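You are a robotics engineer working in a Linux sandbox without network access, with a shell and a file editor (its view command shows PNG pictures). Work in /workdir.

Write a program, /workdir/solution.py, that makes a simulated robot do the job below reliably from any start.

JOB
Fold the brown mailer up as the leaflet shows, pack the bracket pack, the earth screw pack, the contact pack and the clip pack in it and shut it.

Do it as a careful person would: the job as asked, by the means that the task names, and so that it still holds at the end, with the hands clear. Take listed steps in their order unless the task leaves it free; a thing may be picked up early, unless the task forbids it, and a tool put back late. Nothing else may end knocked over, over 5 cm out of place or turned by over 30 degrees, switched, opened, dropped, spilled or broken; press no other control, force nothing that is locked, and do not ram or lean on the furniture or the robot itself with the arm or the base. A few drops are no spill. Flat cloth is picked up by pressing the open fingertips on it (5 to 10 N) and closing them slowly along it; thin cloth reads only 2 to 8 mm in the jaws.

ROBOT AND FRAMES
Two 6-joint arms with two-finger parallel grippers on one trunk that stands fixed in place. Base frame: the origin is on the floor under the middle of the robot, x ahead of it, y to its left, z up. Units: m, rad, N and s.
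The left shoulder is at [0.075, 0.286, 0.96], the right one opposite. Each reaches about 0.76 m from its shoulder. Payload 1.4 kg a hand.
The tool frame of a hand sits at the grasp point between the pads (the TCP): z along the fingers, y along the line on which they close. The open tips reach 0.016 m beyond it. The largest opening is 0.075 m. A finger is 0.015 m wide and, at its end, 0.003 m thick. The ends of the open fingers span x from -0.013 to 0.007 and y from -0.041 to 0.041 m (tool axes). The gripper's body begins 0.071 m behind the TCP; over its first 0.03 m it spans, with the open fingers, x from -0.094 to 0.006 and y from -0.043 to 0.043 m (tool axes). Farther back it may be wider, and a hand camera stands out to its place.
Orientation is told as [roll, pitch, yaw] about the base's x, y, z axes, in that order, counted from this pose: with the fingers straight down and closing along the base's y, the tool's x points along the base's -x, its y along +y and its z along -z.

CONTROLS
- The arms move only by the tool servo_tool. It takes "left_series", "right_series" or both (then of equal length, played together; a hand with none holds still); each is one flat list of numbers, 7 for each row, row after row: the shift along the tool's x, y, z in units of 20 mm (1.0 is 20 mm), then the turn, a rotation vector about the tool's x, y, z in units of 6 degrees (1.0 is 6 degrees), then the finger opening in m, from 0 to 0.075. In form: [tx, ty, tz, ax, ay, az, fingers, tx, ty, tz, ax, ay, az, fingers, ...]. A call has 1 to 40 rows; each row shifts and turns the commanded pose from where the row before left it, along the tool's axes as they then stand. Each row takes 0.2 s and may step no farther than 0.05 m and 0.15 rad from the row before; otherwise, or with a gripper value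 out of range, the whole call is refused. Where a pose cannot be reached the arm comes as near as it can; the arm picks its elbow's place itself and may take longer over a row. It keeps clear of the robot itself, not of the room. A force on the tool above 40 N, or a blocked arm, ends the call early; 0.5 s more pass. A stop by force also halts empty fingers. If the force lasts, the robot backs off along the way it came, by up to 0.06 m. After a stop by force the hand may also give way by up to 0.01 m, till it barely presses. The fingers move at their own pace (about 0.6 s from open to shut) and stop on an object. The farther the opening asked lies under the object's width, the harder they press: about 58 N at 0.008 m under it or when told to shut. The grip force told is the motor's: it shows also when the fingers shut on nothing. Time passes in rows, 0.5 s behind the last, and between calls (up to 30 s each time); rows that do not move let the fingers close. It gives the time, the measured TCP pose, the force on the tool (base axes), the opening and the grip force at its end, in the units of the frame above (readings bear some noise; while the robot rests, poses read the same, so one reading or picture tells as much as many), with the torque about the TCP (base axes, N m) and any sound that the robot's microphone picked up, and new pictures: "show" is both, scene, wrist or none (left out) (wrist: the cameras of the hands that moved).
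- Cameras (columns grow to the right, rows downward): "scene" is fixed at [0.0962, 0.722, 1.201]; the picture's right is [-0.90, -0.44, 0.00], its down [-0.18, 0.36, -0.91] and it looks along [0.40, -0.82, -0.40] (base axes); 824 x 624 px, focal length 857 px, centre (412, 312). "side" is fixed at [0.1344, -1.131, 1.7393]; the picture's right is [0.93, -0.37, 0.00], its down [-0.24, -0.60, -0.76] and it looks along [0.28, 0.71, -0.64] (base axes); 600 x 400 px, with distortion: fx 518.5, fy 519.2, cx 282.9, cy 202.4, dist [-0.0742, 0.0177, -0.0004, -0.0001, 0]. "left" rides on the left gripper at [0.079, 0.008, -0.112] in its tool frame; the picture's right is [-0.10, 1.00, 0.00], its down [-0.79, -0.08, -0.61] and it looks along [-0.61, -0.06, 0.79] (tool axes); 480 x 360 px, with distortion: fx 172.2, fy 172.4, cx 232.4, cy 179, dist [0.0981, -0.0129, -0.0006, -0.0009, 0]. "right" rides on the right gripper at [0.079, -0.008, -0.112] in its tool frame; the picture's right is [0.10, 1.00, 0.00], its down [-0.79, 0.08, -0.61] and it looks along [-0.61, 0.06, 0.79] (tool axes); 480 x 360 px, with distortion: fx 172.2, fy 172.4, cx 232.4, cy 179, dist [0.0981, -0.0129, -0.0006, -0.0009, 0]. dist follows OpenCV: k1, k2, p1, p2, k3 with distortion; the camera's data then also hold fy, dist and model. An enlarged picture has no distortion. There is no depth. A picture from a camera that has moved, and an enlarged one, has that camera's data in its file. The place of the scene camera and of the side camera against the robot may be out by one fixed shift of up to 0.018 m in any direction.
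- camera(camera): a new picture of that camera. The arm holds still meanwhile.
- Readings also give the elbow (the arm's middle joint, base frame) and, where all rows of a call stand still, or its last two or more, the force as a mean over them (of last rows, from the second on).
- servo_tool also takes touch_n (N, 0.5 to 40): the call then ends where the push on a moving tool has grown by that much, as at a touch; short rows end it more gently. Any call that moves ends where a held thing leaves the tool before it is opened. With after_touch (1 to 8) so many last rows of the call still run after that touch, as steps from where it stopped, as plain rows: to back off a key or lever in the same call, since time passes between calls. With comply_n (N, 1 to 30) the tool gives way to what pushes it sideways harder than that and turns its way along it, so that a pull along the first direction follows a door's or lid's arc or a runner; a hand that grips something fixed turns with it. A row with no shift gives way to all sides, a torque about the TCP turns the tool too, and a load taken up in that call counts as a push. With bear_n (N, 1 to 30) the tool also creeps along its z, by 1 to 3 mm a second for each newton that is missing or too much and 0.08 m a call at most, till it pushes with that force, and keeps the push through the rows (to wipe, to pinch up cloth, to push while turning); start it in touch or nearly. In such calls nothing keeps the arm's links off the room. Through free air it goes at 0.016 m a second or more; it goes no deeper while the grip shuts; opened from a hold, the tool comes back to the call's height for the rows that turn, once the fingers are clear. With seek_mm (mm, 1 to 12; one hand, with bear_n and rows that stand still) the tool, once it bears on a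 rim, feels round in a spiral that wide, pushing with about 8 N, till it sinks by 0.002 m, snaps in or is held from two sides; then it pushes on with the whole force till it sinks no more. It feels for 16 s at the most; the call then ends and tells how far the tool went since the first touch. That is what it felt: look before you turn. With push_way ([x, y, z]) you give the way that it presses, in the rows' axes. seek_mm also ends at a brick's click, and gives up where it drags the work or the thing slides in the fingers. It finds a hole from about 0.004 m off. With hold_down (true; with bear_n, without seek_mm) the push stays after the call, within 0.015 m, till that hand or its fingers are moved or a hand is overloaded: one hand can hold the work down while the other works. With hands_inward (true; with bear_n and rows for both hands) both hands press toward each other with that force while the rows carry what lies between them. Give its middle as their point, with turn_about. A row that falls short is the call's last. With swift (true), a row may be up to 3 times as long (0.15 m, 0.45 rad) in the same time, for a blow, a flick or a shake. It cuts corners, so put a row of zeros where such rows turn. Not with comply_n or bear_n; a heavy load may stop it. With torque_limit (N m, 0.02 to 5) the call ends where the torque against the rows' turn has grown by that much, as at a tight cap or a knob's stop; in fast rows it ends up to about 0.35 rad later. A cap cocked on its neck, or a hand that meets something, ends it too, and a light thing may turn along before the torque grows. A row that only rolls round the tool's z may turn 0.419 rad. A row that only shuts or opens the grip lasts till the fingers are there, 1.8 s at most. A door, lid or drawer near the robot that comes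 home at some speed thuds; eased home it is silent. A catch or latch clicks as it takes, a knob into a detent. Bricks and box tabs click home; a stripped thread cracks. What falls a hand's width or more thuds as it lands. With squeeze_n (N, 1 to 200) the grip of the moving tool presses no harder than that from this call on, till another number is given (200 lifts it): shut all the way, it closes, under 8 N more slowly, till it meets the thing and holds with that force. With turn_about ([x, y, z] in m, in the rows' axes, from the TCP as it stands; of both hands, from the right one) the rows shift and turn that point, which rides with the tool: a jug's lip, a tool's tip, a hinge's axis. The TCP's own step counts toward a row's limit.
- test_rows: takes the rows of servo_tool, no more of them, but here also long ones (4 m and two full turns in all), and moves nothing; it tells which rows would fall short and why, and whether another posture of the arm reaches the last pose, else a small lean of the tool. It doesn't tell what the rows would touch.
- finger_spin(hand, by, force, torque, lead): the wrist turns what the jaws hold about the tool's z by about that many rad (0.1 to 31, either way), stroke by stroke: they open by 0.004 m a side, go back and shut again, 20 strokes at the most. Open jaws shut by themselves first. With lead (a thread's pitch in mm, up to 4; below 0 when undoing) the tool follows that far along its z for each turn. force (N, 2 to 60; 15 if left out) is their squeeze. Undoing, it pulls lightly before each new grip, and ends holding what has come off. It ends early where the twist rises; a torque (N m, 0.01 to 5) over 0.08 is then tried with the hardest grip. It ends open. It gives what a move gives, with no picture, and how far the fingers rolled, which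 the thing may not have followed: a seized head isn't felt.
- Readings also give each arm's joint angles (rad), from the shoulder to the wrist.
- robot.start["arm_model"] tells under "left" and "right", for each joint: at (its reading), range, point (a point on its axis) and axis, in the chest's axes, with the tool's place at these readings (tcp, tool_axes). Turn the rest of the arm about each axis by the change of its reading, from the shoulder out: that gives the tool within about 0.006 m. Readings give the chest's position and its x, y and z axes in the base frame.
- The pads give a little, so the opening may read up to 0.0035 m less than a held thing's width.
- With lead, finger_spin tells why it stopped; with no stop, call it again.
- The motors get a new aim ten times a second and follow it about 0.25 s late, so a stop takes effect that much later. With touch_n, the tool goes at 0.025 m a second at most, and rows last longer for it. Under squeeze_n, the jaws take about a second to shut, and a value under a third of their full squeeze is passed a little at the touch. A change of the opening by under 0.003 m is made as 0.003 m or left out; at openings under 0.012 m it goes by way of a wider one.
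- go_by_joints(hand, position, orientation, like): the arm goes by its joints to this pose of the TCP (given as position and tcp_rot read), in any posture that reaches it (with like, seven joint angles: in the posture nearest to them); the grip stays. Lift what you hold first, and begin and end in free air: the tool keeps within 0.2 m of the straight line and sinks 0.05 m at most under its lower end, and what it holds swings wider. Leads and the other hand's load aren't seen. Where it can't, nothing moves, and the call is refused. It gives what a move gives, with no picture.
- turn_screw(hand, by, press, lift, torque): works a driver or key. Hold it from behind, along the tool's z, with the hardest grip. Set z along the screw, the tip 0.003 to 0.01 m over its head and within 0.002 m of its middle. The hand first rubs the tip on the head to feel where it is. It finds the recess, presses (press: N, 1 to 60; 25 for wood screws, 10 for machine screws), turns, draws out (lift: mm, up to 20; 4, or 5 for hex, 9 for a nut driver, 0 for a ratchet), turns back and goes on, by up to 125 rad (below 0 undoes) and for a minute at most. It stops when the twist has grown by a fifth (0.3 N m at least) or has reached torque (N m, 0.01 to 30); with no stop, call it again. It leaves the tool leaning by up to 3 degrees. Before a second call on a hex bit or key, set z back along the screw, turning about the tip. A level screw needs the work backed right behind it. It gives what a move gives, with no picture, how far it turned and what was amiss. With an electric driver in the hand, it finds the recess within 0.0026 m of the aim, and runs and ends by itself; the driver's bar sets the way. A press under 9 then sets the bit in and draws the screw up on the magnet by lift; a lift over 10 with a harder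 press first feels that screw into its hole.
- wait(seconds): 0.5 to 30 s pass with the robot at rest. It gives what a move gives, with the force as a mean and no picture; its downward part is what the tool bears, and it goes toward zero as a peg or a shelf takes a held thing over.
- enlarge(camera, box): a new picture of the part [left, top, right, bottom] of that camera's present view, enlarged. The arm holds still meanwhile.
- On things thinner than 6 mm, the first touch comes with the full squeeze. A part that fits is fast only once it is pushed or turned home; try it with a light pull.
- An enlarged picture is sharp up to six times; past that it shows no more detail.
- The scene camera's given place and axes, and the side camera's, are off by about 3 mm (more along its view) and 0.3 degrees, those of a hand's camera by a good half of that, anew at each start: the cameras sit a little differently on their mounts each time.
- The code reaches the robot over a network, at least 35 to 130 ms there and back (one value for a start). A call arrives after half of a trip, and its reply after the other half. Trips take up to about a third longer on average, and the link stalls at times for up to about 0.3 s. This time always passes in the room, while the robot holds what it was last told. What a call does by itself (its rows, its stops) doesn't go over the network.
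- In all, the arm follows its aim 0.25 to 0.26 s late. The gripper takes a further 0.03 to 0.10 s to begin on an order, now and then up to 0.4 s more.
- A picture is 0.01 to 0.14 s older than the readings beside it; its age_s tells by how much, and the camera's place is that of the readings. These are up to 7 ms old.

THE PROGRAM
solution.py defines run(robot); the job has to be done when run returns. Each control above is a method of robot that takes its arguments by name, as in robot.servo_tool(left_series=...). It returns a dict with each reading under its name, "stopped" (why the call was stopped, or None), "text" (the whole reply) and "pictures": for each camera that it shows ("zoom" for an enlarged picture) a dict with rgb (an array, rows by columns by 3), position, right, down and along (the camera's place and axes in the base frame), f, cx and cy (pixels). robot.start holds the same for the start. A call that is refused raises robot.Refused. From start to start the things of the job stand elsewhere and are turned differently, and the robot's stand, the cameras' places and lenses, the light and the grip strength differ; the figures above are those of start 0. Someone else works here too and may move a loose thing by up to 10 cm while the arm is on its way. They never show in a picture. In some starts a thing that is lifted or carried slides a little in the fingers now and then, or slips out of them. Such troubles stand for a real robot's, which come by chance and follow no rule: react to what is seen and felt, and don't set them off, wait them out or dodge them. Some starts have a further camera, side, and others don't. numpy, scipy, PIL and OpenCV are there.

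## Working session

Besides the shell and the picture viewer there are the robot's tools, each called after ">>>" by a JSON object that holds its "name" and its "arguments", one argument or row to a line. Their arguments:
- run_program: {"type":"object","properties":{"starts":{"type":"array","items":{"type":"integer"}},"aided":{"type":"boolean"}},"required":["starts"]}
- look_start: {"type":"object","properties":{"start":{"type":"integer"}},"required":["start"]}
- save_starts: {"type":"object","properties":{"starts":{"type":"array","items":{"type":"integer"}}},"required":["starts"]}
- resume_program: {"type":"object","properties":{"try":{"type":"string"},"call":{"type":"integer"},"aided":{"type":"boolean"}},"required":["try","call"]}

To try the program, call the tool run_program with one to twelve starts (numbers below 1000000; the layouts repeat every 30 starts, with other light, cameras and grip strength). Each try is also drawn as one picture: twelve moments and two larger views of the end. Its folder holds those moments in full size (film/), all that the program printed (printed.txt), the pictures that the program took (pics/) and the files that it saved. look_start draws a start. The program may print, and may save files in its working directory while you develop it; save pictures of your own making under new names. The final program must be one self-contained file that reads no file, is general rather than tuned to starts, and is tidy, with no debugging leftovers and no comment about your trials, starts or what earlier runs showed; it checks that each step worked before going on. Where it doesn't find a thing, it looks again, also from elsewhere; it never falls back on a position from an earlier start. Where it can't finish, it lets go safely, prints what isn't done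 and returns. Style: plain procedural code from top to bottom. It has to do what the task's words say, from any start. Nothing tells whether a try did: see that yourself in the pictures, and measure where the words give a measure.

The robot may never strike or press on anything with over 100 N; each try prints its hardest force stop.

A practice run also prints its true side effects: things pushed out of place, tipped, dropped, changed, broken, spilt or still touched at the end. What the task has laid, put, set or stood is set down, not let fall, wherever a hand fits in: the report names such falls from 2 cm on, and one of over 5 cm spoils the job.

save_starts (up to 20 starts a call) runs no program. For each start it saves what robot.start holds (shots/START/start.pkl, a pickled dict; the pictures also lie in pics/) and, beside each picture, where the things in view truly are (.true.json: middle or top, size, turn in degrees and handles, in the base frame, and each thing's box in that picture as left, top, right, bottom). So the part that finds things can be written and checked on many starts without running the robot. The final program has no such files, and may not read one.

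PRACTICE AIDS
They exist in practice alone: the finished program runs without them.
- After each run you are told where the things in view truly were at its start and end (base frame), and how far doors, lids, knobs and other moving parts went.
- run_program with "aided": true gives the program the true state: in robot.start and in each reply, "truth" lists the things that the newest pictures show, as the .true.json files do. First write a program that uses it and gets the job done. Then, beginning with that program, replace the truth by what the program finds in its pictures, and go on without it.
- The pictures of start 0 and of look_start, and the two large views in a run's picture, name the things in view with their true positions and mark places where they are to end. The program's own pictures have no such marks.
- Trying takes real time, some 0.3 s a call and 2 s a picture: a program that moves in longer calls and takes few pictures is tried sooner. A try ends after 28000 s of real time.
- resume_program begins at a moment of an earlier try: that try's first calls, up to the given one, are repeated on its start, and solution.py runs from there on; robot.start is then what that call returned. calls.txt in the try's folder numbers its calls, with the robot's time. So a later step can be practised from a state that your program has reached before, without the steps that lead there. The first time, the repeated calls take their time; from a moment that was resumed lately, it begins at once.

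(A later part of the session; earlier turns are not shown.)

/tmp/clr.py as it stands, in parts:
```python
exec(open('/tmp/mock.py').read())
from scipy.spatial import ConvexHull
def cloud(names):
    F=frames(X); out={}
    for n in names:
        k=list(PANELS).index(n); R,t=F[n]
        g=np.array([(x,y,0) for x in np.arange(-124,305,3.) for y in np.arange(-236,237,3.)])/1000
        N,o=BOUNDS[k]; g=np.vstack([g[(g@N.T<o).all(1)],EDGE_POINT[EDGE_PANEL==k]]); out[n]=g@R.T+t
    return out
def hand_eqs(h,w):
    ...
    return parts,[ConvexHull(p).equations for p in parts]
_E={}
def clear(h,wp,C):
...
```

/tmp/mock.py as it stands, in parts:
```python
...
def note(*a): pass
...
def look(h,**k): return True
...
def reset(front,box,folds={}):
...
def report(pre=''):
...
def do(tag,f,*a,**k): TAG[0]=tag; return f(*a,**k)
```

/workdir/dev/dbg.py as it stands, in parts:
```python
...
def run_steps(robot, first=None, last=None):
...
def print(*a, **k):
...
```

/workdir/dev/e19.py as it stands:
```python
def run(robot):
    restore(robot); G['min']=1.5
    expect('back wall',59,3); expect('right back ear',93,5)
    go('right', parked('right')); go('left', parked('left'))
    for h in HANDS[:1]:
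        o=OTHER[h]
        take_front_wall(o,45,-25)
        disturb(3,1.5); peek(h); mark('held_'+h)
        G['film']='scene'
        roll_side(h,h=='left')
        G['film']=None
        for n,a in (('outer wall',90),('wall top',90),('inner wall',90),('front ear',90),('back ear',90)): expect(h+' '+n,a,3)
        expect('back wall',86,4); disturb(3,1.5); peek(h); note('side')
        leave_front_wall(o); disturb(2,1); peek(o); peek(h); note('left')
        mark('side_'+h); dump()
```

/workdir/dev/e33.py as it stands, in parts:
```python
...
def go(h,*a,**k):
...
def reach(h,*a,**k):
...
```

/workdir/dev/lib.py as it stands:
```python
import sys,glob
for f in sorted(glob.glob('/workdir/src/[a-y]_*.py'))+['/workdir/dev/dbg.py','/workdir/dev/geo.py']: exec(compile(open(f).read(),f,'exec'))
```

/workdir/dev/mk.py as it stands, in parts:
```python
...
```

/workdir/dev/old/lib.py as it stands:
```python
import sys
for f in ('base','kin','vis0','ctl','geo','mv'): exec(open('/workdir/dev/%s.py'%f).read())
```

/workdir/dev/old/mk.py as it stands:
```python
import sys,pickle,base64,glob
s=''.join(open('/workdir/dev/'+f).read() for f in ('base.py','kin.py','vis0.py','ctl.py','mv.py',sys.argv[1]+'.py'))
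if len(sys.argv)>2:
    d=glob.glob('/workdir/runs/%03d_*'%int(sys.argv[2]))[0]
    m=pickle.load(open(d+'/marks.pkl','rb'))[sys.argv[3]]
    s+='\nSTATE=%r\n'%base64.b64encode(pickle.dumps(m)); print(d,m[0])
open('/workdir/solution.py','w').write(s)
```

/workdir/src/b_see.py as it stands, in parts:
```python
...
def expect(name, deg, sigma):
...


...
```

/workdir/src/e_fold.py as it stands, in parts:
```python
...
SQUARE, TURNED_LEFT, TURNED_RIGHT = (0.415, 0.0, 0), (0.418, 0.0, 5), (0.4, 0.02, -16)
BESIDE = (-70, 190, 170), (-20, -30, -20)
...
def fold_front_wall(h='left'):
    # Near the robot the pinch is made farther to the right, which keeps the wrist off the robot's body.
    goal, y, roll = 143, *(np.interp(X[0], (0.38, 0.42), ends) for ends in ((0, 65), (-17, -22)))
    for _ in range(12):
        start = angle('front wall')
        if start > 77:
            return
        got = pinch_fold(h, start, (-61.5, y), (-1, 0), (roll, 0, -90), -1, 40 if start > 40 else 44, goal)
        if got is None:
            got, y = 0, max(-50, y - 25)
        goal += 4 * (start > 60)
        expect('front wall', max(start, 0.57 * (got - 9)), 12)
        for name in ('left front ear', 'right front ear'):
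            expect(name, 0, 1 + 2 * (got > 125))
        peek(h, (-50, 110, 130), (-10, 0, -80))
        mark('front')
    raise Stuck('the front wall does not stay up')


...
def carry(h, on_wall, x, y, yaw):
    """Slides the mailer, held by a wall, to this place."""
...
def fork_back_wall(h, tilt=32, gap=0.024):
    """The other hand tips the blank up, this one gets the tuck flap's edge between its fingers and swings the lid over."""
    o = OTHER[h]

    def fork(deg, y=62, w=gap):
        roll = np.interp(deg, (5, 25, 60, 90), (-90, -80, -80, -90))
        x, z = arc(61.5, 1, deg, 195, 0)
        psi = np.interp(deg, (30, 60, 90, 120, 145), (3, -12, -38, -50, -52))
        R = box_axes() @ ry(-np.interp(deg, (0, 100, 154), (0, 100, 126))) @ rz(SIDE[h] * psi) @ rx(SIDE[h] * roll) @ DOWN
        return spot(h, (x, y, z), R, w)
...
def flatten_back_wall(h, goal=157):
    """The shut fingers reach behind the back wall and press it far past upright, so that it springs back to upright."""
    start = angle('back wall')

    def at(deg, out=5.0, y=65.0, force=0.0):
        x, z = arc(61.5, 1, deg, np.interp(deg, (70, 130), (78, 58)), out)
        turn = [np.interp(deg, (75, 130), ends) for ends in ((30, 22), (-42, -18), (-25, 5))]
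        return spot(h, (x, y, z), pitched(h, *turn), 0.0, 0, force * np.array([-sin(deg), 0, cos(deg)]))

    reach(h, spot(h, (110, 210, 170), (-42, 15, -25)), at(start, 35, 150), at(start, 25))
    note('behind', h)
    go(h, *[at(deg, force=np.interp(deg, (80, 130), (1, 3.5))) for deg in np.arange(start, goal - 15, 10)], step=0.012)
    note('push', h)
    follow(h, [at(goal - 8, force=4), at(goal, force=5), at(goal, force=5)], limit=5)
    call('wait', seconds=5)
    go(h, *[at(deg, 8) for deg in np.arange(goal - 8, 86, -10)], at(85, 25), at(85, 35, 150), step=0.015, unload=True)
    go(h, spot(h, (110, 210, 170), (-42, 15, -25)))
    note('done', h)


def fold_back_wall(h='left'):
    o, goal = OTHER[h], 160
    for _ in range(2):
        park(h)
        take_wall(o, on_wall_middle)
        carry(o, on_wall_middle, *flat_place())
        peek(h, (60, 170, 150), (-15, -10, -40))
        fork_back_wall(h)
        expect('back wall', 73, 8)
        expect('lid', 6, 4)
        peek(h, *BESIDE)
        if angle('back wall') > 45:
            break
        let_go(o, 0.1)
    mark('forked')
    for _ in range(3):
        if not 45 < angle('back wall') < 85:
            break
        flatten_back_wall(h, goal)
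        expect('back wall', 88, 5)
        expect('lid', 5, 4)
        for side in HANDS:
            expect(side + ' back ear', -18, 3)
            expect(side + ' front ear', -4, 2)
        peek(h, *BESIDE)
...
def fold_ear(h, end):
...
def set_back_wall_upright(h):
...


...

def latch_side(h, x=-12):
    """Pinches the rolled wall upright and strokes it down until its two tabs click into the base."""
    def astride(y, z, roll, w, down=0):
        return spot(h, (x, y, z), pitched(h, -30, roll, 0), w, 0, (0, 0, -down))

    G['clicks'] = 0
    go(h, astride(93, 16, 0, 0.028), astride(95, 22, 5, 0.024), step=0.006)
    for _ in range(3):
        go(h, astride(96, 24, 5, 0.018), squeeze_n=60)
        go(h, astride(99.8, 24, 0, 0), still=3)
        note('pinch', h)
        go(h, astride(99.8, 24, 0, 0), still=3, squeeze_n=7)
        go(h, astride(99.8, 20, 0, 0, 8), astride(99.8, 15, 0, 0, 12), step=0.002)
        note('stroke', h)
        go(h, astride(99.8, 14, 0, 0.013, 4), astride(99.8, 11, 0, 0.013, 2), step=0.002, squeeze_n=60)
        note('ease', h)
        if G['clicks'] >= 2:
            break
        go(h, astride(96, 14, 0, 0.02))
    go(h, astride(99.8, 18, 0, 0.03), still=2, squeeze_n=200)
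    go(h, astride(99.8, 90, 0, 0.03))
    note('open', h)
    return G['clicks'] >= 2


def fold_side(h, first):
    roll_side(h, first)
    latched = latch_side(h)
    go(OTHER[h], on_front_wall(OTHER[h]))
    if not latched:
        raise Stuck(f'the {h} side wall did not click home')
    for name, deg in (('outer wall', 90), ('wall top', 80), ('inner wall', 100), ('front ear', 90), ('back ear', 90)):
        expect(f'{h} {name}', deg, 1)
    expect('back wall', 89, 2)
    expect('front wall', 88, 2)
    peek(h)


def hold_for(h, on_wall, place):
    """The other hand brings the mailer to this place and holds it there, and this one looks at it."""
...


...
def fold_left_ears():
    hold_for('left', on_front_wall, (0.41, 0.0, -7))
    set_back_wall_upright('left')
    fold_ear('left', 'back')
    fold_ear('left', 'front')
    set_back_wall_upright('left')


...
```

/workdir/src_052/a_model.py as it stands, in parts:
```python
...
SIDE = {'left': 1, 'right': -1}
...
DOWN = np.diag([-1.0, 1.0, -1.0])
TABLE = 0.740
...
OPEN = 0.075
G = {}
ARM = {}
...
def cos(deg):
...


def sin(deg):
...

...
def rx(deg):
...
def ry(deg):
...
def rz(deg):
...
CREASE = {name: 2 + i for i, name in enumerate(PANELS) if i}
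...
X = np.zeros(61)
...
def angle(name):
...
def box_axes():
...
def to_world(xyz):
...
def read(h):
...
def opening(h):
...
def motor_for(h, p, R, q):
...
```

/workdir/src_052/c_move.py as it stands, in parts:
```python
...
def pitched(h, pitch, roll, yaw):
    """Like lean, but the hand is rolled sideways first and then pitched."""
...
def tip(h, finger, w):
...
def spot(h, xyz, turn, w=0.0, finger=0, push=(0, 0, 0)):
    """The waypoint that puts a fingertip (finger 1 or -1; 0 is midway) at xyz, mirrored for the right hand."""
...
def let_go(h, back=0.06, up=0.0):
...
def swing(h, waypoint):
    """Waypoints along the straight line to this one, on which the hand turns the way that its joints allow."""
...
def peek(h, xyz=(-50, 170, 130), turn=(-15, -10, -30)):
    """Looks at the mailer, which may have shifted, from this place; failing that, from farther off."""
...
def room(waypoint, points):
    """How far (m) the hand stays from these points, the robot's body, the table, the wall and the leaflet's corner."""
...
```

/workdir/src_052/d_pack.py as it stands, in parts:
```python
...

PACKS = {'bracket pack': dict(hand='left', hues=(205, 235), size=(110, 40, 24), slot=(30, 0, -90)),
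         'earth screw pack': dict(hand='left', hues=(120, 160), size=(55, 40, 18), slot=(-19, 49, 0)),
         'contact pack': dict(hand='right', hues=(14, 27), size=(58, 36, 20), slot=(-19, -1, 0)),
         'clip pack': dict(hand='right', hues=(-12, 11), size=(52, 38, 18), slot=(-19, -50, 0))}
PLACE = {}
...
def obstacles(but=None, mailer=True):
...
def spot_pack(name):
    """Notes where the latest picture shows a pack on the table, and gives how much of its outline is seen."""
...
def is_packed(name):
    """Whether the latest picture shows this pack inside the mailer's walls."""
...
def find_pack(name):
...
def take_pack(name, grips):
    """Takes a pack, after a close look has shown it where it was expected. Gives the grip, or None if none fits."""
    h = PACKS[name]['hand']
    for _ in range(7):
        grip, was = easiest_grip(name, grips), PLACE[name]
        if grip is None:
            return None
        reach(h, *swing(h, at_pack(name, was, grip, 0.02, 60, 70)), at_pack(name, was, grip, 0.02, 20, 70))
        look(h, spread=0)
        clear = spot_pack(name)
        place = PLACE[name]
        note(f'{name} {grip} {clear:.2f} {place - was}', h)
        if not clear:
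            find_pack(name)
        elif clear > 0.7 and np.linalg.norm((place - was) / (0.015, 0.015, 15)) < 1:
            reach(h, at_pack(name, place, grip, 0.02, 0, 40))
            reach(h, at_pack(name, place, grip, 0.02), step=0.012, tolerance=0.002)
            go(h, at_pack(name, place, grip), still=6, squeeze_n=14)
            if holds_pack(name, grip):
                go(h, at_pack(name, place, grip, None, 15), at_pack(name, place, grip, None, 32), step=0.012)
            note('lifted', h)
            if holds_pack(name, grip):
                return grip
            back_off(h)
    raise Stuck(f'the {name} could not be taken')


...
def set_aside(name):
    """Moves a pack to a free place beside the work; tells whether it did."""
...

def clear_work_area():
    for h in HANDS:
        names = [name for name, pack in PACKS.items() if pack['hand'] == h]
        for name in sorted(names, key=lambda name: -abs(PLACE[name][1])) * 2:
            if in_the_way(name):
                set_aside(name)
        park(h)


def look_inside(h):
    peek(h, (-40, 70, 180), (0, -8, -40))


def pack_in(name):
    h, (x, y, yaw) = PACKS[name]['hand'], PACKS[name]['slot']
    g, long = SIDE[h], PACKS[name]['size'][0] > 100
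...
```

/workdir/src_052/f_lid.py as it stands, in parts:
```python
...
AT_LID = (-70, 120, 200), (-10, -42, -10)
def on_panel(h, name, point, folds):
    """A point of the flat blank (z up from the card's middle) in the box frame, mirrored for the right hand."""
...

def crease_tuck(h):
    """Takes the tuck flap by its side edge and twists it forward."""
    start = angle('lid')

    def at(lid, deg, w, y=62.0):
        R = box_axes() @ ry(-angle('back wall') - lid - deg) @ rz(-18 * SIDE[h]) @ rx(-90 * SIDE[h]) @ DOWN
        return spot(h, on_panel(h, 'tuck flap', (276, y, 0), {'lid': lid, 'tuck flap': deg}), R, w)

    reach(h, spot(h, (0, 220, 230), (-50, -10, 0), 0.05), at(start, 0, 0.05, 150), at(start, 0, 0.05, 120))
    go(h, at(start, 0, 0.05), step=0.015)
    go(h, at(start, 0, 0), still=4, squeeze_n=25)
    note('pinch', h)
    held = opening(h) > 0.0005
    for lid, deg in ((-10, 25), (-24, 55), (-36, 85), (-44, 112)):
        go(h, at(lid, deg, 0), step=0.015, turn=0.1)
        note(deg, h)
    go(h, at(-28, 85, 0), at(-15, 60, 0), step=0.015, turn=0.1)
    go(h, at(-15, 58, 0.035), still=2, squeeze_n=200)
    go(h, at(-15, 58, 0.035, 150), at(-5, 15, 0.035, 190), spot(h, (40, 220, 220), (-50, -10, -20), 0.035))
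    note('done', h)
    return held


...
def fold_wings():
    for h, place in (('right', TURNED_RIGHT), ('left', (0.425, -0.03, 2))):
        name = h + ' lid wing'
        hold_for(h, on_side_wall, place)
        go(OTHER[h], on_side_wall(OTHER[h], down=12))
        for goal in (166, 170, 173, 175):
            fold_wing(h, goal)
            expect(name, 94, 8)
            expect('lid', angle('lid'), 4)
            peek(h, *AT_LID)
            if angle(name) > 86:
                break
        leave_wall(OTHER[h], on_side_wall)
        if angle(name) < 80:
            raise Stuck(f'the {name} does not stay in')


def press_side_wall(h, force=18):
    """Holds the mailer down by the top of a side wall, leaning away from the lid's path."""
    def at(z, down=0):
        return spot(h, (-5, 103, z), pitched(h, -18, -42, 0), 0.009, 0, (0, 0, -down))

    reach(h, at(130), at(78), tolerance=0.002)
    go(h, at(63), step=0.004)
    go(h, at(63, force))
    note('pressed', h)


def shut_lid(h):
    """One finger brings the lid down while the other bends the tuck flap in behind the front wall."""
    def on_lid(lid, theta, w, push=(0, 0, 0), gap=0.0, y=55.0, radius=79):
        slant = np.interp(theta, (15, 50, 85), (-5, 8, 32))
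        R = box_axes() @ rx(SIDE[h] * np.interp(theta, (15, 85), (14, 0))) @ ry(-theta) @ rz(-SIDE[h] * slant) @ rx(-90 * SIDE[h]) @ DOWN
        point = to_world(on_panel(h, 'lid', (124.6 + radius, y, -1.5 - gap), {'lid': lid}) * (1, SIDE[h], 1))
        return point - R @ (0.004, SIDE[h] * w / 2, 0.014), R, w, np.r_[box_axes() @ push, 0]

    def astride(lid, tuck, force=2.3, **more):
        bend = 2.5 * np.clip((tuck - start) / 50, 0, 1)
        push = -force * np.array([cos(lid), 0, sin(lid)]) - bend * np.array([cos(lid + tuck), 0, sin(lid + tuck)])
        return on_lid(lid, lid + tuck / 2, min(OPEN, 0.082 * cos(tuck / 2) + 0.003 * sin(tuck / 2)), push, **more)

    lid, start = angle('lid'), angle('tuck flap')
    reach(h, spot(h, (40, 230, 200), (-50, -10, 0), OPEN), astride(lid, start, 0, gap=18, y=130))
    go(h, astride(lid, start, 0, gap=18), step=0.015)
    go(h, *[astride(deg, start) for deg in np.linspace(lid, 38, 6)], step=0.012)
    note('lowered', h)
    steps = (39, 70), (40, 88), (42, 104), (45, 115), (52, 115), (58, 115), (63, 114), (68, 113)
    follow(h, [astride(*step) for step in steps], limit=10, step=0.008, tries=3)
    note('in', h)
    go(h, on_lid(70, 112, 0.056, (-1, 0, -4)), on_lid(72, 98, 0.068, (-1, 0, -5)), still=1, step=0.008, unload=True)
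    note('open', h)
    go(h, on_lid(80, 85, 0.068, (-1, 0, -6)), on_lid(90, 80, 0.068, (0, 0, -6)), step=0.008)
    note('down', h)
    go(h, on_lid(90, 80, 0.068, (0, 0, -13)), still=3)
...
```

```bash
cd /workdir && grep -c '^stroke' runs/05[24]_*/printed.txt; grep -h '^stroke' runs/05[24]_*/printed.txt | cut -c1-170 | grep -v '415 [23] 1' | awk '{$3="";$4="";$5="";print}' | cut -c1-150; cp -r src src_054
python - <<'EOF'
import re
p='/workdir/src/e_fold.py'; s=open(p).read()
s=s.replace('''def latch_side(h, x=-12):
    """Pinches the rolled wall upright and strokes it down until its two tabs click into the base."""
''','''def press_side_wall(h, force=18):
    """Presses on the top of a side wall, leaning away from the lid's path."""
    def at(z, down=0):
        return spot(h, (-5, 103, z), pitched(h, -18, -42, 0), 0.009, 0, (0, -0.1 * down, -down))

    reach(h, at(130), at(78), tolerance=0.002)
    go(h, at(63), step=0.004)
    go(h, at(63, force))
    note('pressed', h)


def latch_side(h, x=-12):
    """Pinches the rolled wall upright, strokes it down and presses on it. Tells whether both tabs clicked into the base."""
''')
s=s.replace('''    for _ in range(3):
        go(h, astride(96, 24, 5, 0.018), squeeze_n=60)''','''    for _ in range(2):
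        go(h, astride(96, 24, 5, 0.018), squeeze_n=60)''')
s=s.replace('''    go(h, astride(99.8, 90, 0, 0.03))
    note('open', h)
    return G['clicks'] >= 2
''','''    go(h, astride(99.8, 110, 0, 0.03))
    note('open', h)
    for force in (18, 24, 28):
        press_side_wall(h, force)
        let_go(h, 0.02, 0.03)
        note('off', h)
        if G['clicks'] >= 2:
            return True
    return False
''')
s=s.replace("(('outer wall', 90), ('wall top', 80), ('inner wall', 100),","(('outer wall', 90), ('wall top', 85), ('inner wall', 95),")
s=s.replace('''    hold_for('left', on_front_wall, (0.41, 0.0, -7))
    set_back_wall_upright('left')
    fold_ear('left', 'back')
    fold_ear('left', 'front')
    set_back_wall_upright('left')
''','''    hold_for('left', on_front_wall, (0.398, 0.0, 12))
    set_back_wall_upright('left')
    fold_ear('left', 'back')
    set_back_wall_upright('left')
    carry('right', on_front_wall, 0.418, 0.0, -5)
    peek('left')
    fold_ear('left', 'front')
''')
open(p,'w').write(s)

p='/workdir/src/f_lid.py'; s=open(p).read()
a=s.index('def press_side_wall'); b=s.index('def shut_lid')
s=s[:a]+s[b:]
s=s.replace('''    """Takes the tuck flap by its side edge and twists it forward."""
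    start = angle('lid')
''','''    """Takes the tuck flap by its side edge and twists it forward, which bends the lid back."""
    start, bent = angle('lid'), angle('tuck flap')
''')
s=s.replace('''at(start, 0, 0.05, 150), at(start, 0, 0.05, 120))
    go(h, at(start, 0, 0.05), step=0.015)
    go(h, at(start, 0, 0), still=4, squeeze_n=25)
    note('pinch', h)
    held = opening(h) > 0.0005
    for lid, deg in ((-10, 25), (-24, 55), (-36, 85), (-44, 112)):
        go(h, at(lid, deg, 0), step=0.015, turn=0.1)
''','''at(start, bent, 0.05, 150), at(start, bent, 0.05, 120))
    go(h, at(start, bent, 0.05), step=0.015)
    go(h, at(start, bent, 0), still=4, squeeze_n=25)
    note('pinch', h)
    go(h, *[at(lid, bent, 0) for lid in np.arange(start, 0, -10)], step=0.015)
    for lid, deg in ((-10, 25), (-24, 55), (-36, 85), (-44, 112)):
        go(h, at(lid, max(deg, bent), 0), step=0.015, turn=0.1)
''')
s=s.replace("    go(h, *[at(lid, bent, 0) for lid in np.arange(start, 0, -10)], step=0.015)\n","    go(h, *[at(lid, bent, 0) for lid in np.linspace(start, min(start, 0), 5)], step=0.015)\n")
s=s.replace('''    note('done', h)
    return held
''','''    note('done', h)
    expect('lid', -10, 8)
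    expect('tuck flap', 50, 12)
    peek(h, *AT_LID)
''')
s=s.replace('''        crease_tuck(h)
        expect('lid', -10, 6)
        expect('tuck flap', 50, 12)
        peek(h, *AT_LID)
''','''        crease_tuck(h)
''')
s=s.replace('''            expect('lid', angle('lid'), 4)
''','''            expect('lid', angle('lid'), 4)
            expect('tuck flap', min(angle('tuck flap'), 46), 6)
''')
s=s.replace('''    lid, start = angle('lid'), angle('tuck flap')
    reach(h, spot(h, (40, 230, 200), (-50, -10, 0), OPEN), astride(lid, start, 0, gap=18, y=130))
    go(h, astride(lid, start, 0, gap=18), step=0.015)
''','''    lid, start = angle('lid'), angle('tuck flap')
    reach(h, spot(h, (40, 230, 200), (-50, -10, 0), OPEN), astride(lid, start - 6, 0, gap=28, y=130))
    go(h, astride(lid, start - 6, 0, gap=28), step=0.015)
    note('astride', h)
''')
s=s.replace('''        peek(h, *BESIDE)
        shut_lid(h)
''','''        peek(h, *BESIDE)
        if angle('lid') > 25:
            crease_tuck(h)
        shut_lid(h)
''')
open(p,'w').write(s)

p='/workdir/src/d_pack.py'; s=open(p).read()
s=s.replace('''def clear_work_area():''','''def nudge(name):
    """Slides a pack that no grip fits towards the hand's best reach, with the shut fingertips pressed on it."""
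    h, points = PACKS[name]['hand'], obstacles(but=name)

    def stroke(R):
        start = np.r_[PLACE[name][:2], TABLE + PACKS[name]['size'][2] / 1000] - R @ tip(h, 0, 0)
        way = np.r_[(0.4, 0.4 * SIDE[h]) - PLACE[name][:2], 0]
        way /= np.linalg.norm(way)
        return [(start + along * way + (0, 0, up), R, 0.0, force * (0.3 * np.r_[way, 0] - (0, 0, 1, 0)))
                for along, up, force in ((0, 0.07, 0), (0, 0.012, 0), (0, 0, 0), (0, 0, 6), (0.07, 0, 6), (0.07, 0, 0), (0.07, 0.07, 0))]

    turns = [ry(pitch) @ rz(yaw) @ DOWN for pitch in (0, 25, -25) for yaw in range(0, 360, 45)]
    R = max(turns, key=lambda R: ease(h, stroke(R), points))
    if ease(h, stroke(R), points) > 0:
        reach(h, *swing(h, stroke(R)[0]))
        look(h, spread=0)
        was = PLACE[name]
        if spot_pack(name) and np.linalg.norm((PLACE[name] - was)[:2]) < 0.02:
            reach(h, stroke(R)[1], tolerance=0.002)
            go(h, *stroke(R)[2:], step=0.008)
            note('nudged', h)
    find_pack(name)


def clear_work_area():''')
s=s.replace('''        if grip is None:
            set_aside(name)
            continue
        grip = (0, grip[1], 25 * long)''','''        if grip is None:
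            if not set_aside(name):
                nudge(name)
            continue
        grip = (0, grip[1], 25 * long)''')
s=s.replace('''    look_inside(h)
    for _ in range(5):
        if is_packed(name):
            del PLACE[name]
            return
''','''    look_inside(h)
    for _ in range(7):
        if is_packed(name):
            del PLACE[name]
            return
''')
open(p,'w').write(s)
EOF
cat > /tmp/m13.py <<'EOF'
exec(open('/tmp/mock.py').read())
for front in (.15,.3):
    print('--',front)
    reset(front,(.418,0,5),{'front wall':80,'back wall':78,'left back ear':-18,'right back ear':85,'right front ear':85})
    do('hold',hold_for,'left',on_front_wall,(.398,0,12)); do('raise',raise_back_wall,'left'); X[CREASE['back wall']]=1.55; do('ear',sweep_ear,'left','back',155)
    do('carry',carry,'right',on_front_wall,.418,0,-5); do('peek',peek,'left'); do('front',sweep_ear,'left','front',135); report()
    F={'front wall':89,'back wall':89,'lid':-11,'tuck flap':45}
    reset(front,(.425,-.03,2),F); do('press',press_side_wall,'right'); do('shut',shut_lid,'left'); report()
    reset(front,(.425,-.03,2),dict(F,lid=50)); do('press',press_side_wall,'right'); do('reopen',crease_tuck,'left'); report()
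    reset(front,SQUARE,F); G['clicks']=0; do('latch',latch_side,'right'); report()
reset(.15,(.418,0,5),F); PLACE['bracket pack']=np.array([.215,.449,-86]); spot_pack=lambda n:1
_ease=ease
def ease(*a):
    v=_ease(*a); print('%.1f'%v,end=' '); return v
do('nudge',nudge,'bracket pack'); report()
EOF
python /tmp/m13.py
```

```text
runs/052_start0/printed.txt:2
runs/052_start15/printed.txt:0
runs/052_start20/printed.txt:2
runs/052_start9/printed.txt:0
runs/054_start11/printed.txt:2
runs/054_start15/printed.txt:2
runs/054_start2/printed.txt:2
runs/054_start22/printed.txt:0
runs/054_start28/printed.txt:3
runs/054_start3/printed.txt:2
runs/054_start4/printed.txt:2
runs/054_start9/printed.txt:2
stroke l    e [-8 -1 -8] w9.7 bwa=87 fwa=88 lbea=90 lfea=90 liwa=100 lowa=90 lwto=80 rbea=86 rfea=87 | 411 -3 0 a1 t0 SOUND heard: click, click
stroke r    e [ -7 -3 -10] w9.2 fwa=88 lfea=90 liwa=99 lowa=90 lwto=80 rbea=90 rfea=90 riwa=100 rowa=90 rwto=80 | 410 -9 1 a0 t0 SOUND heard: click, c
stroke l    ] e [-9 0 -9] w9.5 fwa=87 lbea=90 lfea=90 liwa=100 lowa=90 lwto=81 rbea=87 rfea=86 | 413 3 1 a0 t0 SOUND heard: click, click
stroke r    ] e [ -6 0 -10] w9.5 fwa=88 lfea=90 liwa=99 lowa=90 lwto=81 rbea=90 rfea=90 riwa=100 rowa=90 rwto=81 | 408 -3 0 a-1 t0 SOUND heard: click,
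stroke l    e [-7 -1 -8] w9.8 bwa=87 fwa=87 lbea=90 lfea=90 liwa=100 lowa=90 lwto=80 rbea=82 rfea=86 | 412 1 1 a0 t0 SOUND heard: click, click
stroke r    e [-5 0 -1] w9.5 fwa=88 lfea=90 liwa=99 lowa=90 lwto=80 rbea=90 rfea=90 riwa=100 rowa=90 rwto=81 | 407 -6 1 a-2 t0 SOUND heard: click, cli
stroke l    e [-4 -1 -1] w9.9 bwa=87 fwa=88 lbea=90 lfea=90 liwa=100 lowa=90 lwto=80 rbea=81 rfea=84 | 413 -4 1 a0 t0 SOUND heard: click, click
stroke r    e [-4 0 0] w9.6 fwa=88 lfea=90 liwa=99 lowa=90 lwto=80 rbea=90 rfea=90 riwa=100 rowa=90 rwto=80 | 409 -11 1 a-2 t0 SOUND heard: click, cli
stroke l    e [-6 -2 -9] w9.5 bwa=87 fwa=86 lbea=90 lfea=90 liwa=99 lowa=90 lwto=81 rbea=87 rfea=84 | 415 -1 1 a0 t0 SOUND heard: click, click
stroke r    e [ -9 -4 -10] w9.5 fwa=88 lfea=90 liwa=98 lowa=90 lwto=81 rbea=90 rfea=90 riwa=100 rowa=90 rwto=80 | 407 -14 0 a-1 t0 SOUND heard: click,
stroke l    e [-5 1 -9] w9.3 bwa=84 fwa=87 lbea=90 lfea=90 liwa=102 lowa=90 lwto=78 rbea=84 rfea=88 | 414 4 1 a0 t0
stroke l    e [-7 2 -7] w9.4 fwa=88 lbea=90 lfea=90 liwa=100 lowa=90 lwto=80 rbea=82 rfea=85 | 408 10 1 a1 t0
stroke r    e [-6 -3 -8] w9.7 fwa=87 lfea=90 liwa=100 lowa=90 lwto=79 rbea=90 rfea=90 riwa=100 rowa=90 rwto=81 | 407 -2 0 a0 t0 SOUND heard: click, cl
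stroke l    e [ -6 -1 -10] w9.6 bwa=87 fwa=87 lbea=90 lfea=90 liwa=100 lowa=90 lwto=80 rbea=86 rfea=84 | 420 7 1 a1 t0 SOUND heard: click, click
stroke r    ] e [ -9 -3 -11] w9.5 fwa=88 lfea=90 liwa=99 lowa=90 lwto=80 rbea=90 rfea=90 riwa=100 rowa=90 rwto=80 | 420 1 0 a-1 t0 SOUND heard: click,
stroke l    e [-5 0 -9] w9.6 fwa=87 lbea=90 lfea=90 liwa=100 lowa=90 lwto=80 rbea=87 rfea=85 | 427 6 1 a0 t0 SOUND heard: click, click
stroke r    e [-8 0 -1] w9.6 fwa=88 lfea=90 liwa=99 lowa=90 lwto=80 rbea=90 rfea=90 riwa=101 rowa=90 rwto=80 | 426 6 1 a-1 t0 SOUND heard: click, clic
-- 0.15
 ear l J3 0.13, side 18
 reopen l J3 -0.22, short 23
-- 0.3
 ear l J3 0.13, side 18
 reopen l J3 -0.22, short 23
-1.0 -1.0 -0.4 -0.5 -2.0 -2.0 -1.2 0.6 1.0 1.0 1.0 0.5 -12.4 -6.2 0.1 1.0 -2.0 -2.0 -2.0 -2.0 -2.7 -2.7 -2.7 -2.0 1.0  nudge l side -1
```

```bash
cd /workdir && cat > /tmp/m14.py <<'EOF'
exec(open('/tmp/mock.py').read())
F={'front wall':89,'back wall':89,'lid':-11,'tuck flap':45}
def note(t,*a): report(str(t)); 
for box in ((.425,-.03,2),(.418,0,5),(.415,-.01,4)):
    print(box)
    reset(.15,box,dict(F,lid=50)); do('reopen',crease_tuck,'left'); report()
    reset(.15,box,F); do('wing',fold_wing,'left'); report()
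    reset(.15,box,F); do('press',press_side_wall,'right'); do('shut',shut_lid,'left'); report()
def note(t,*a): pass
for box in ((.4,-.02,16),(.398,0,12),(.395,-.01,13)):
    print(box)
    reset(.15,box,{'front wall':80,'back wall':88,'left back ear':-18}); do('take',take_wall,'right',on_front_wall); do('ear',sweep_ear,'left','back',155); report()
EOF
python /tmp/m14.py
```

```text
(0.425, -0.03, 2)
pinch reopen l J3 -0.22, short 23
25 reopen l J3 -0.03, short 23
(0.418, 0, 5)
pinch reopen l J3 -0.23, short 61
25 reopen l J3 -0.13, short 26
follow 0.0 shut l J3 0.16
follow 0.0 shut l J3 0.11
open shut l J3 0.15
(0.415, -0.01, 4)
pinch reopen l J3 -0.23, short 28, slab 18
25 reopen l J3 -0.11, short 25
follow 0.0 shut l J3 0.18
follow 0.0 shut l J3 0.12
open shut l J3 0.17
(0.4, -0.02, 16)
 ear l J3 0.07, side 20
(0.398, 0, 12)
 ear l J3 0.13, side 17
(0.395, -0.01, 13)
 ear l J3 0.12, side 17
```

```bash
cd /workdir && cat > /tmp/m15.py <<'EOF'
exec(open('/tmp/clr.py').read())
F={'front wall':89,'back wall':89,'lid':50,'tuck flap':45,'left lid wing':97,'right lid wing':97,'left outer wall':90,'left wall top':85,'left inner wall':95}
h='left'
for lid,deg in ((55,40),(50,45),(30,45)):
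  reset(.15,(.425,-.03,2),dict(F,lid=lid,**{'tuck flap':deg})); C=cloud(['lid','tuck flap','left lid wing','left outer wall','front wall'])
  print(lid,deg)
  for th in (185,170,155,140,20,5):
    row=[]
    for sl in (18,0,-18):
        R = box_axes() @ ry(-th) @ rz(-sl * SIDE[h]) @ rx(-90 * SIDE[h]) @ DOWN
        W=[spot(h, on_panel(h, 'tuck flap', (276, y, 0), {}), R, .05) for y in (150,62)]
        q=ARM[h]['home']; o=[]
        for w in W:
            q,sh=motor_for(h,*w[:2],q); lo,hi=ARM[h]['range'].T; m=np.minimum(q-lo,hi-q); o.append('J%d %.2f s%.0f'%(m.argmin()+1,m.min(),sh*1e3))
        c=clear(h,W[1],C); k=min(c,key=c.get)
        row.append(' '.join(o)+' %s %.0f room %.0f'%(k[-4:],c[k][0],1e3*room(W[1],np.zeros((1,3)))))
    print(th,' | '.join(row))
EOF
python /tmp/m15.py
```

```text
55 40
185 J4 0.07 s21 J4 0.07 s26 wing 16 room 41 | J5 0.07 s12 J5 0.07 s38 wing 11 room 75 | J4 0.07 s10 J5 0.07 s8 wing 5 room 77
170 J4 0.07 s12 J4 0.07 s16 flap 14 room 42 | J5 0.07 s6 J4 0.07 s10 flap 14 room 83 | J4 0.07 s21 J5 0.07 s29 wing 12 room 80
155 J4 0.07 s2 J4 0.07 s5 flap 8 room 54 | J5 0.07 s5 J4 0.07 s9 flap 8 room 75 | J5 0.07 s35 J5 0.07 s16 flap 9 room 58
140 J3 0.18 s0 J4 0.24 s0 flap 2 room 74 | J5 0.07 s5 J4 0.07 s7 flap 3 room 56 | J5 0.07 s35 J5 0.07 s22 flap 5 room 31
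20 J4 0.07 s7 J5 0.07 s0 wing -7 room 95 | J5 0.07 s7 J4 0.07 s3 wing -5 room 76 | J4 0.07 s18 J4 0.07 s21 wing 3 room 41
5 J4 0.07 s14 J5 0.07 s8 wing -6 room 81 | J5 0.07 s7 J4 0.07 s3 wing -2 room 71 | J4 0.07 s12 J4 0.07 s15 wing 8 room 34
50 45
185 J4 0.07 s19 J4 0.07 s24 wing 14 room 48 | J5 0.07 s12 J5 0.07 s37 wing 9 room 84 | J4 0.07 s11 J5 0.07 s10 wing 2 room 85
170 J4 0.07 s10 J4 0.07 s14 flap 14 room 49 | J5 0.07 s5 J4 0.07 s9 flap 14 room 91 | J4 0.07 s24 J5 0.07 s32 wing 8 room 88
155 J4 0.07 s1 J4 0.07 s3 flap 8 room 63 | J5 0.07 s5 J4 0.07 s7 flap 8 room 83 | J5 0.07 s35 J5 0.07 s16 flap 9 room 66
140 J3 0.22 s0 J3 0.30 s0 flap 2 room 83 | J5 0.07 s5 J4 0.07 s6 flap 3 room 64 | J5 0.07 s35 J5 0.07 s21 flap 5 room 39
20 J4 0.07 s8 J5 0.07 s0 wing -7 room 103 | J5 0.07 s7 J4 0.07 s2 wing -5 room 82 | J4 0.07 s17 J4 0.07 s19 wing 1 room 47
5 J4 0.07 s14 J5 0.07 s8 wing -6 room 89 | J5 0.07 s8 J4 0.07 s2 wing -4 room 77 | J4 0.07 s10 J4 0.07 s13 wing 5 room 40
30 45
185 J4 0.07 s12 J4 0.07 s13 wing 7 room 83 | J5 0.07 s14 J5 0.07 s40 wing 2 room 121 | J4 0.07 s20 J5 0.07 s23 wing -2 room 122
170 J4 0.07 s3 J4 0.07 s3 wing 12 room 91 | J5 0.07 s5 J4 0.07 s3 wing 7 room 126 | J5 0.07 s39 J5 0.07 s47 wing 1 room 125
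155 J3 0.28 s0 J4 0.29 s0 flap 16 room 109 | J5 0.07 s5 J4 0.07 s1 wing 14 room 120 | J5 0.07 s35 J5 0.07 s16 wing 7 room 104
140 J5 0.39 s0 J3 0.45 s0 flap 9 room 129 | J5 0.07 s6 J4 0.07 s0 flap 9 room 101 | J5 0.07 s35 J5 0.07 s20 flap 11 room 76
20 J4 0.07 s13 J5 0.07 s0 wing -6 room 140 | J5 0.07 s8 J4 0.19 s0 wing -6 room 115 | J4 0.07 s12 J4 0.07 s11 wing -1 room 81
5 J4 0.07 s18 J5 0.07 s7 wing -7 room 127 | J5 0.07 s8 J4 0.16 s0 wing -5 room 112 | J4 0.07 s5 J4 0.07 s5 wing 0 room 75
```

```bash
cd /workdir && python - <<'EOF'
p='/workdir/src/f_lid.py'; s=open(p).read()
s=s.replace('''        R = box_axes() @ ry(-angle('back wall') - lid - deg) @ rz(-18 * SIDE[h]) @ rx(-90 * SIDE[h]) @ DOWN
''','''        twist = min(angle('back wall') + lid + deg, 162 - 0.45 * max(lid, 0))
        R = box_axes() @ ry(-twist) @ rz(-18 * SIDE[h]) @ rx(-90 * SIDE[h]) @ DOWN
''')
s=s.replace('''(-50, -10, 0), 0.05), at(start, bent, 0.05, 150), at(start, bent, 0.05, 120))
    go(h, at(start, bent, 0.05), step=0.015)''','''(-50, -10, 0), 0.06), at(start, bent, 0.06, 150), at(start, bent, 0.06, 120))
    go(h, at(start, bent, 0.06), step=0.015)''')
open(p,'w').write(s)
EOF
python /tmp/m14.py | head -4
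cat > dev/e34.py <<'EOF'
_shut = shut_lid
def shut_lid(h):
    if G.get('once'): return _shut(h)
    G['once'] = 1
    def on_lid(lid, gap=0, f=0, y=55):
        R = box_axes() @ rx(7) @ ry(-40) @ rx(-90) @ DOWN
        point = to_world(on_panel(h, 'lid', (124.6 + 79, y, -4.5 - gap), {'lid': lid}))
        return point - R @ (0.004, 0, 0.014), R, 0, np.r_[box_axes() @ (-f * np.array([cos(lid), 0, sin(lid)])), 0]
    lid = angle('lid')
    reach(h, spot(h, (40, 230, 200), (-50, -10, 0), 0), on_lid(lid, 25, 0, 130), on_lid(lid, 25))
    go(h, *[on_lid(d, 0, 3) for d in np.linspace(lid, 85, 10)], still=10); note('spoilt', h)
    go(h, on_lid(40, 25), on_lid(40, 25, 0, 140)); note('spoilt', h)
def run(robot): run_steps(robot, 'shut_mailer')
EOF
python dev/mk.py e34 054_start3 fold_wings
```

```text
(0.425, -0.03, 2)
pinch reopen l J3 -0.08
25 reopen l J3 0.01
(0.418, 0, 5)
/workdir/runs/054_start3 578
```

>>> {"name": "resume_program", "arguments": {
  "try": "054_start3",
  "call": 578,
  "aided": true
}}

```text
start 3: the program ran to its end; ended at 1176 s after 67 calls; force stops 0; side effects: none; picture: runs/057_start3/film.png
truly, at the start (base frame, m): brown mailer middle [0.325, 0.097, 0.741], turned -75.0 degrees; bracket pack middle [0.354, 0.447, 0.752], turned -24.0 degrees; brown mailer inside top [0.329, 0.098, 0.743], turned -75.0 degrees; earth screw pack middle [0.406, 0.325, 0.749], turned 73.0 degrees; contact pack middle [0.262, -0.185, 0.75], turned -178.0 degrees; clip pack middle [0.275, -0.323, 0.749], turned -35.0 degrees; brown mailer right front ear middle [0.269, -0.049, 0.741], turned to -0.0 degrees (shut 90.0, open 0.0); brown mailer right outer wall middle [0.36, -0.033, 0.741], turned to 0.0 degrees (shut 90.0, open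 0.0); brown mailer right wall top middle [0.369, -0.067, 0.741], turned to 0.0 degrees (shut 90.0, open 0.0); brown mailer right inner wall middle [0.377, -0.1, 0.741], turned to 0.0 degrees (shut 90.0, open 0.0); brown mailer front wall middle [0.235, 0.074, 0.741], turned to 0.0 degrees (shut 90.0, open 0.0); brown mailer left outer wall middle [0.29, 0.228, 0.741], turned to 0.0 degrees (shut 90.0, open 0.0); brown mailer left wall top middle [0.281, 0.262, 0.741], turned to 0.0 degrees (shut 90.0, open 0.0); brown mailer left front ear middle [0.204, 0.197, 0.741], turned to -0.0 degrees (shut 90.0, open 0.0); brown mailer left inner wall middle [0.273, 0.295, 0.741], turned to 0.0 degrees (shut 90.0, open 0.0); brown mailer right back ear middle [0.446, -0.002, 0.741], turned to 0.0 degrees (shut 90.0, open 0.0)
truly, at the end (base frame, m): brown mailer middle [0.407, -0.029, 0.741], turned -87.0 degrees; bracket pack middle [0.44, -0.029, 0.755], turned -89.0 degrees; brown mailer inside top [0.411, -0.028, 0.743], turned -87.0 degrees; contact pack middle [0.38, -0.033, 0.753], turned -177.0 degrees; clip pack middle [0.387, -0.083, 0.752], turned 2.0 degrees; brown mailer right wall top middle [0.412, -0.129, 0.804], turned to 92.2 degrees (shut 90.0, open 0.0); brown mailer right outer wall middle [0.412, -0.132, 0.773], turned to 89.6 degrees (shut 90.0, open 0.0); brown mailer right inner wall middle [0.412, -0.125, 0.773], turned to 87.1 degrees (shut 90.0, open 0.0); brown mailer right lid wing middle [0.412, -0.116, 0.779], turned to 100.5 degrees (shut 90.0, open 0.0); leaflet middle [0.614, -0.31, 0.883], turned -90.0 degrees; brown mailer left wall top middle [0.403, 0.071, 0.805], turned to 78.6 degrees (shut 90.0, open 0.0); brown mailer left outer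 wall middle [0.402, 0.075, 0.773], turned to 89.7 degrees (shut 90.0, open 0.0); brown mailer left inner wall middle [0.403, 0.068, 0.775], turned to 100.7 degrees (shut 90.0, open 0.0); brown mailer left lid wing middle [0.404, 0.06, 0.779], turned to 97.0 degrees (shut 90.0, open 0.0); brown mailer front wall middle [0.345, -0.031, 0.773], turned to 89.5 degrees (shut 90.0, open 0.0); brown mailer lid middle [0.408, -0.029, 0.802], turned to 91.3 degrees (shut 90.0, open 0.0)
truly, parts that move: brown mailer right front ear turns from 90 (shut) to 0 (open) degrees: -0 at the start, -0 to 89.5 on the way, 89.5 at the end; brown mailer right outer wall turns from 90 (shut) to 0 (open) degrees: 0 at the start, 0 to 90.4 on the way, 89.6 at the end; brown mailer right wall top turns from 90 (shut) to 0 (open) degrees: 0 at the start, 0 to 93.4 on the way, 92.2 at the end; brown mailer right inner wall turns from 90 (shut) to 0 (open) degrees: 0 at the start, 0 to 98 on the way, 87.1 at the end; brown mailer front wall turns from 90 (shut) to 0 (open) degrees: 0 at the start, 0 to 89.6 on the way, 89.5 at the end; brown mailer left outer wall turns from 90 (shut) to 0 (open) degrees: 0 at the start, 0 to 89.7 on the way, 89.7 at the end; brown mailer left wall top turns from 90 (shut) to 0 (open) degrees: 0 at the start, 0 to 78.6 on the way, 78.6 at the end; brown mailer left front ear turns from 90 (shut) to 0 (open) degrees: -0 at the start, -0 to 89.6 on the way, 89.6 at the end
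The mailer is folded, packed and shut.
```

```bash
cd /workdir; grep -v '^follow' runs/057_start3/log.txt | cut -c1-200
```

```text
 resync r True [-1. -1. -2.]
 look#0 r OK 0.77 5 moved [ 1.6 -0.6  0.1] err [ 3. -1. -0.] tfl=51/40
pressed r [ -9.2 102.8  63.8] e [-4  0 -1] w7.4 bwa=90 fwa=90 liwa=101 lwto=79 li=-11 riwa=98 rlwi=101 rowa=90 rwto=81 tfl=40 | 417 -36 0 a-2 t0 
 look#1 l OK 0.79 1 moved [-0.5 -1.1  0.3] err [ 2.  0. -1.] tfl=51/40 lwto=83/79
spoilt l [-5.  54.8 82.5] e [4 1 0] w0.4 bwa=91 liwa=101 llwi=97 lowa=90 lwto=79 li=80 riwa=96 rlwi=100 rowa=90 rwto=84 | 402 -30 0 a5 t0  TIGHT l5:0.08
spoilt l [ 56.  140.5 148.1] e [13  2  0] w0.4 bwa=91 fwa=90 llwi=97 lwto=79 li=46 riwa=96 rlwi=100 rowa=90 rwto=84 tfl=40 | 402 -30 0 a5 t0  TIGHT l5:0.08
 look#2 l FAILED 0.56 1 moved [-0.   0.   0.1] err [17. -6. -8.] li=88/46 tfl=88/40 lwto=83/79 rwto=79/84 rlwi=104/100
 look#3 l OK 0.86 12 moved [38.8  1.8  0.2] err [ 5.  0. -0.] li=49/46 tfl=39/40 lwto=83/79 rwto=79/84 rlwi=104/100
 look#4 r OK 0.80 1 moved [6.3 1.2 0.1] err [ 1. -2. -1.] rwto=79/84 riwa=100/95 rlwi=104/100
pressed r [ -8.1 102.2  59.7] e [-3  1 -5] w9.4 bwa=91 fwa=90 liwa=101 llwi=97 li=46 riwa=93 rlwi=100 rowa=90 rwto=87 tfl=40 | 402 -30 0 a5 t0 
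 look#5 l OK 0.74 1 moved [ 3.8 -2.5 -0.2] err [2. 2. 1.] lwto=83/79 rwto=79/90 riwa=100/91 rlwi=104/100
pinch l [-53.1  60.2 153.6] e [ 2 -2  1] w32.0 fwa=90 liwa=101 llwi=97 lwto=79 li=46 riwa=90 rlwi=100 rowa=90 rwto=90 tfl=40 | 402 -30 0 a5 t0  SHORT 1 TIGHT l3:0.08
25 l [ 71.2  60.1 216. ] e [-2 -2  2] w2.3 bwa=89 fwa=90 llwi=97 lwto=79 li=-8 riwa=90 rlwi=100 rowa=90 rwto=91 tfl=37 | 403 -30 0 a5 t0  TIGHT l3:0.21
55 l [ 95.7  59.8 207.4] e [-4 -2  3] w2.3 bwa=89 fwa=90 llwi=97 lwto=79 li=-21 riwa=90 rlwi=100 rowa=90 rwto=91 tfl=51 | 403 -30 0 a5 t0 
85 l [109.5  59.7 189.2] e [-4 -2  5] w2.3 bwa=89 fwa=90 llwi=97 lwto=79 li=-33 riwa=90 rlwi=100 rowa=90 rwto=91 tfl=81 | 403 -30 0 a5 t0 
112 l [116.3  59.2 172.1] e [-3 -3  8] w2.3 bwa=87 fwa=90 llwi=97 lwto=79 li=-37 riwa=90 rlwi=100 rowa=90 rwto=91 tfl=105 | 404 -30 0 a5 t0 
done l [ 39.6 219.3 225. ] e [ 0 -1  2] w35.5 bwa=89 fwa=90 liwa=101 llwi=97 li=-5 riwa=89 rlwi=100 rowa=90 rwto=91 tfl=55 | 404 -30 0 a5 t0 
 look#6 l OK 0.73 3 moved [-5.   1.5 -0.4] err [ 2. -1. -1.] li=-4/-5 tfl=54/55 lwto=83/79 rwto=79/92 riwa=100/89
astride l [ 88.6  46.1 177.3] e [-4  0  1] w74.9 bwa=89 fwa=90 llwi=97 lwto=79 li=-5 riwa=88 rlwi=100 rowa=90 rwto=92 tfl=55 | 404 -30 0 a5 t0 
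lowered l [-16.9  50.9 143.1] e [-3  0 -6] w74.9 liwa=101 llwi=97 lowa=90 lwto=79 li=41 riwa=88 rlwi=100 rowa=90 rwto=92 tfl=55 | 402 -29 0 a5 t0 
in l [-28.9  49.9  90.5] e [ 2 -1  2] w46.8 lfea=90 liwa=101 llwi=97 lwto=79 li=70 riwa=87 rlwi=100 rowa=90 rwto=93 tfl=108 | 407 -29 0 a3 t0 
open l [-41.6  54.5  87.1] e [ 3  3 -5] w68.3 lfea=90 liwa=101 llwi=97 lwto=79 li=76 riwa=87 rlwi=100 rowa=90 rwto=93 tfl=100 | 407 -29 0 a3 t0  TIGHT l3:0.48
down l [-44.9  53.6  75.6] e [ 3  2 -3] w68.3 fwa=90 lfea=90 liwa=101 llwi=97 lowa=90 lwto=79 riwa=87 rlwi=100 rowa=90 rwto=93 | 407 -29 0 a3 t0 
press l [-42.1  52.3  73.7] e [ 6  1 -5] w67.9 fwa=90 lfea=90 liwa=101 llwi=97 lowa=90 lwto=79 riwa=87 rlwi=100 rowa=90 rwto=93 | 407 -29 0 a3 t0 
free l [-43.4 126.1 146.7] e [ 2  0 -2] w68.3 fwa=90 lfea=90 llwi=97 lwto=79 li=91 riwa=87 rlwi=100 rowa=90 rwto=93 tfl=88 | 407 -29 0 a3 t0 
 resync l True [-1.  2. -1.]
 look#7 l OK 0.85 16 moved [-8.8 -5.5 -0.3] err [ 2.  1. -0.] li=89/91 tfl=83/88 lwto=83/79 rwto=79/92
MARK shut_mailer 645 t=1176 fwa=90 liwa=101 llwi=97 lowa=90 lwto=79 riwa=87 rlwi=100 rowa=90 rwto=92 | 407 -29 0 a3 t0
The mailer is folded, packed and shut.
```

```bash
cd /workdir && python dev/mk.py :; cat > /tmp/st.py <<'EOF'
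# st.py RUN : one line per start
import sys,glob,re
for d in sorted(glob.glob('/workdir/runs/%03d_*'%int(sys.argv[1])),key=lambda d:int(d.split('start')[1])):
    try: L=open(d+'/log.txt').read().split('\n')
    except: print(d,'no log'); continue
    M=[l.split() for l in L if l.startswith('MARK')]; t=0; o=[]
    for m in M:
        if m[1] in ('front','forked'): continue
        o.append('%s:%d'%(''.join(w[0] for w in m[1].split('_')),int(m[3][2:])-t)); t=int(m[3][2:])
    print(d.split('/')[-1],'F%d S%d'%(sum('FAILED' in l for l in L),sum('STOP' in l for l in L)),' '.join(o),'|',[l for l in L if l][-1][:70])
EOF
```

```text
(no output)
```

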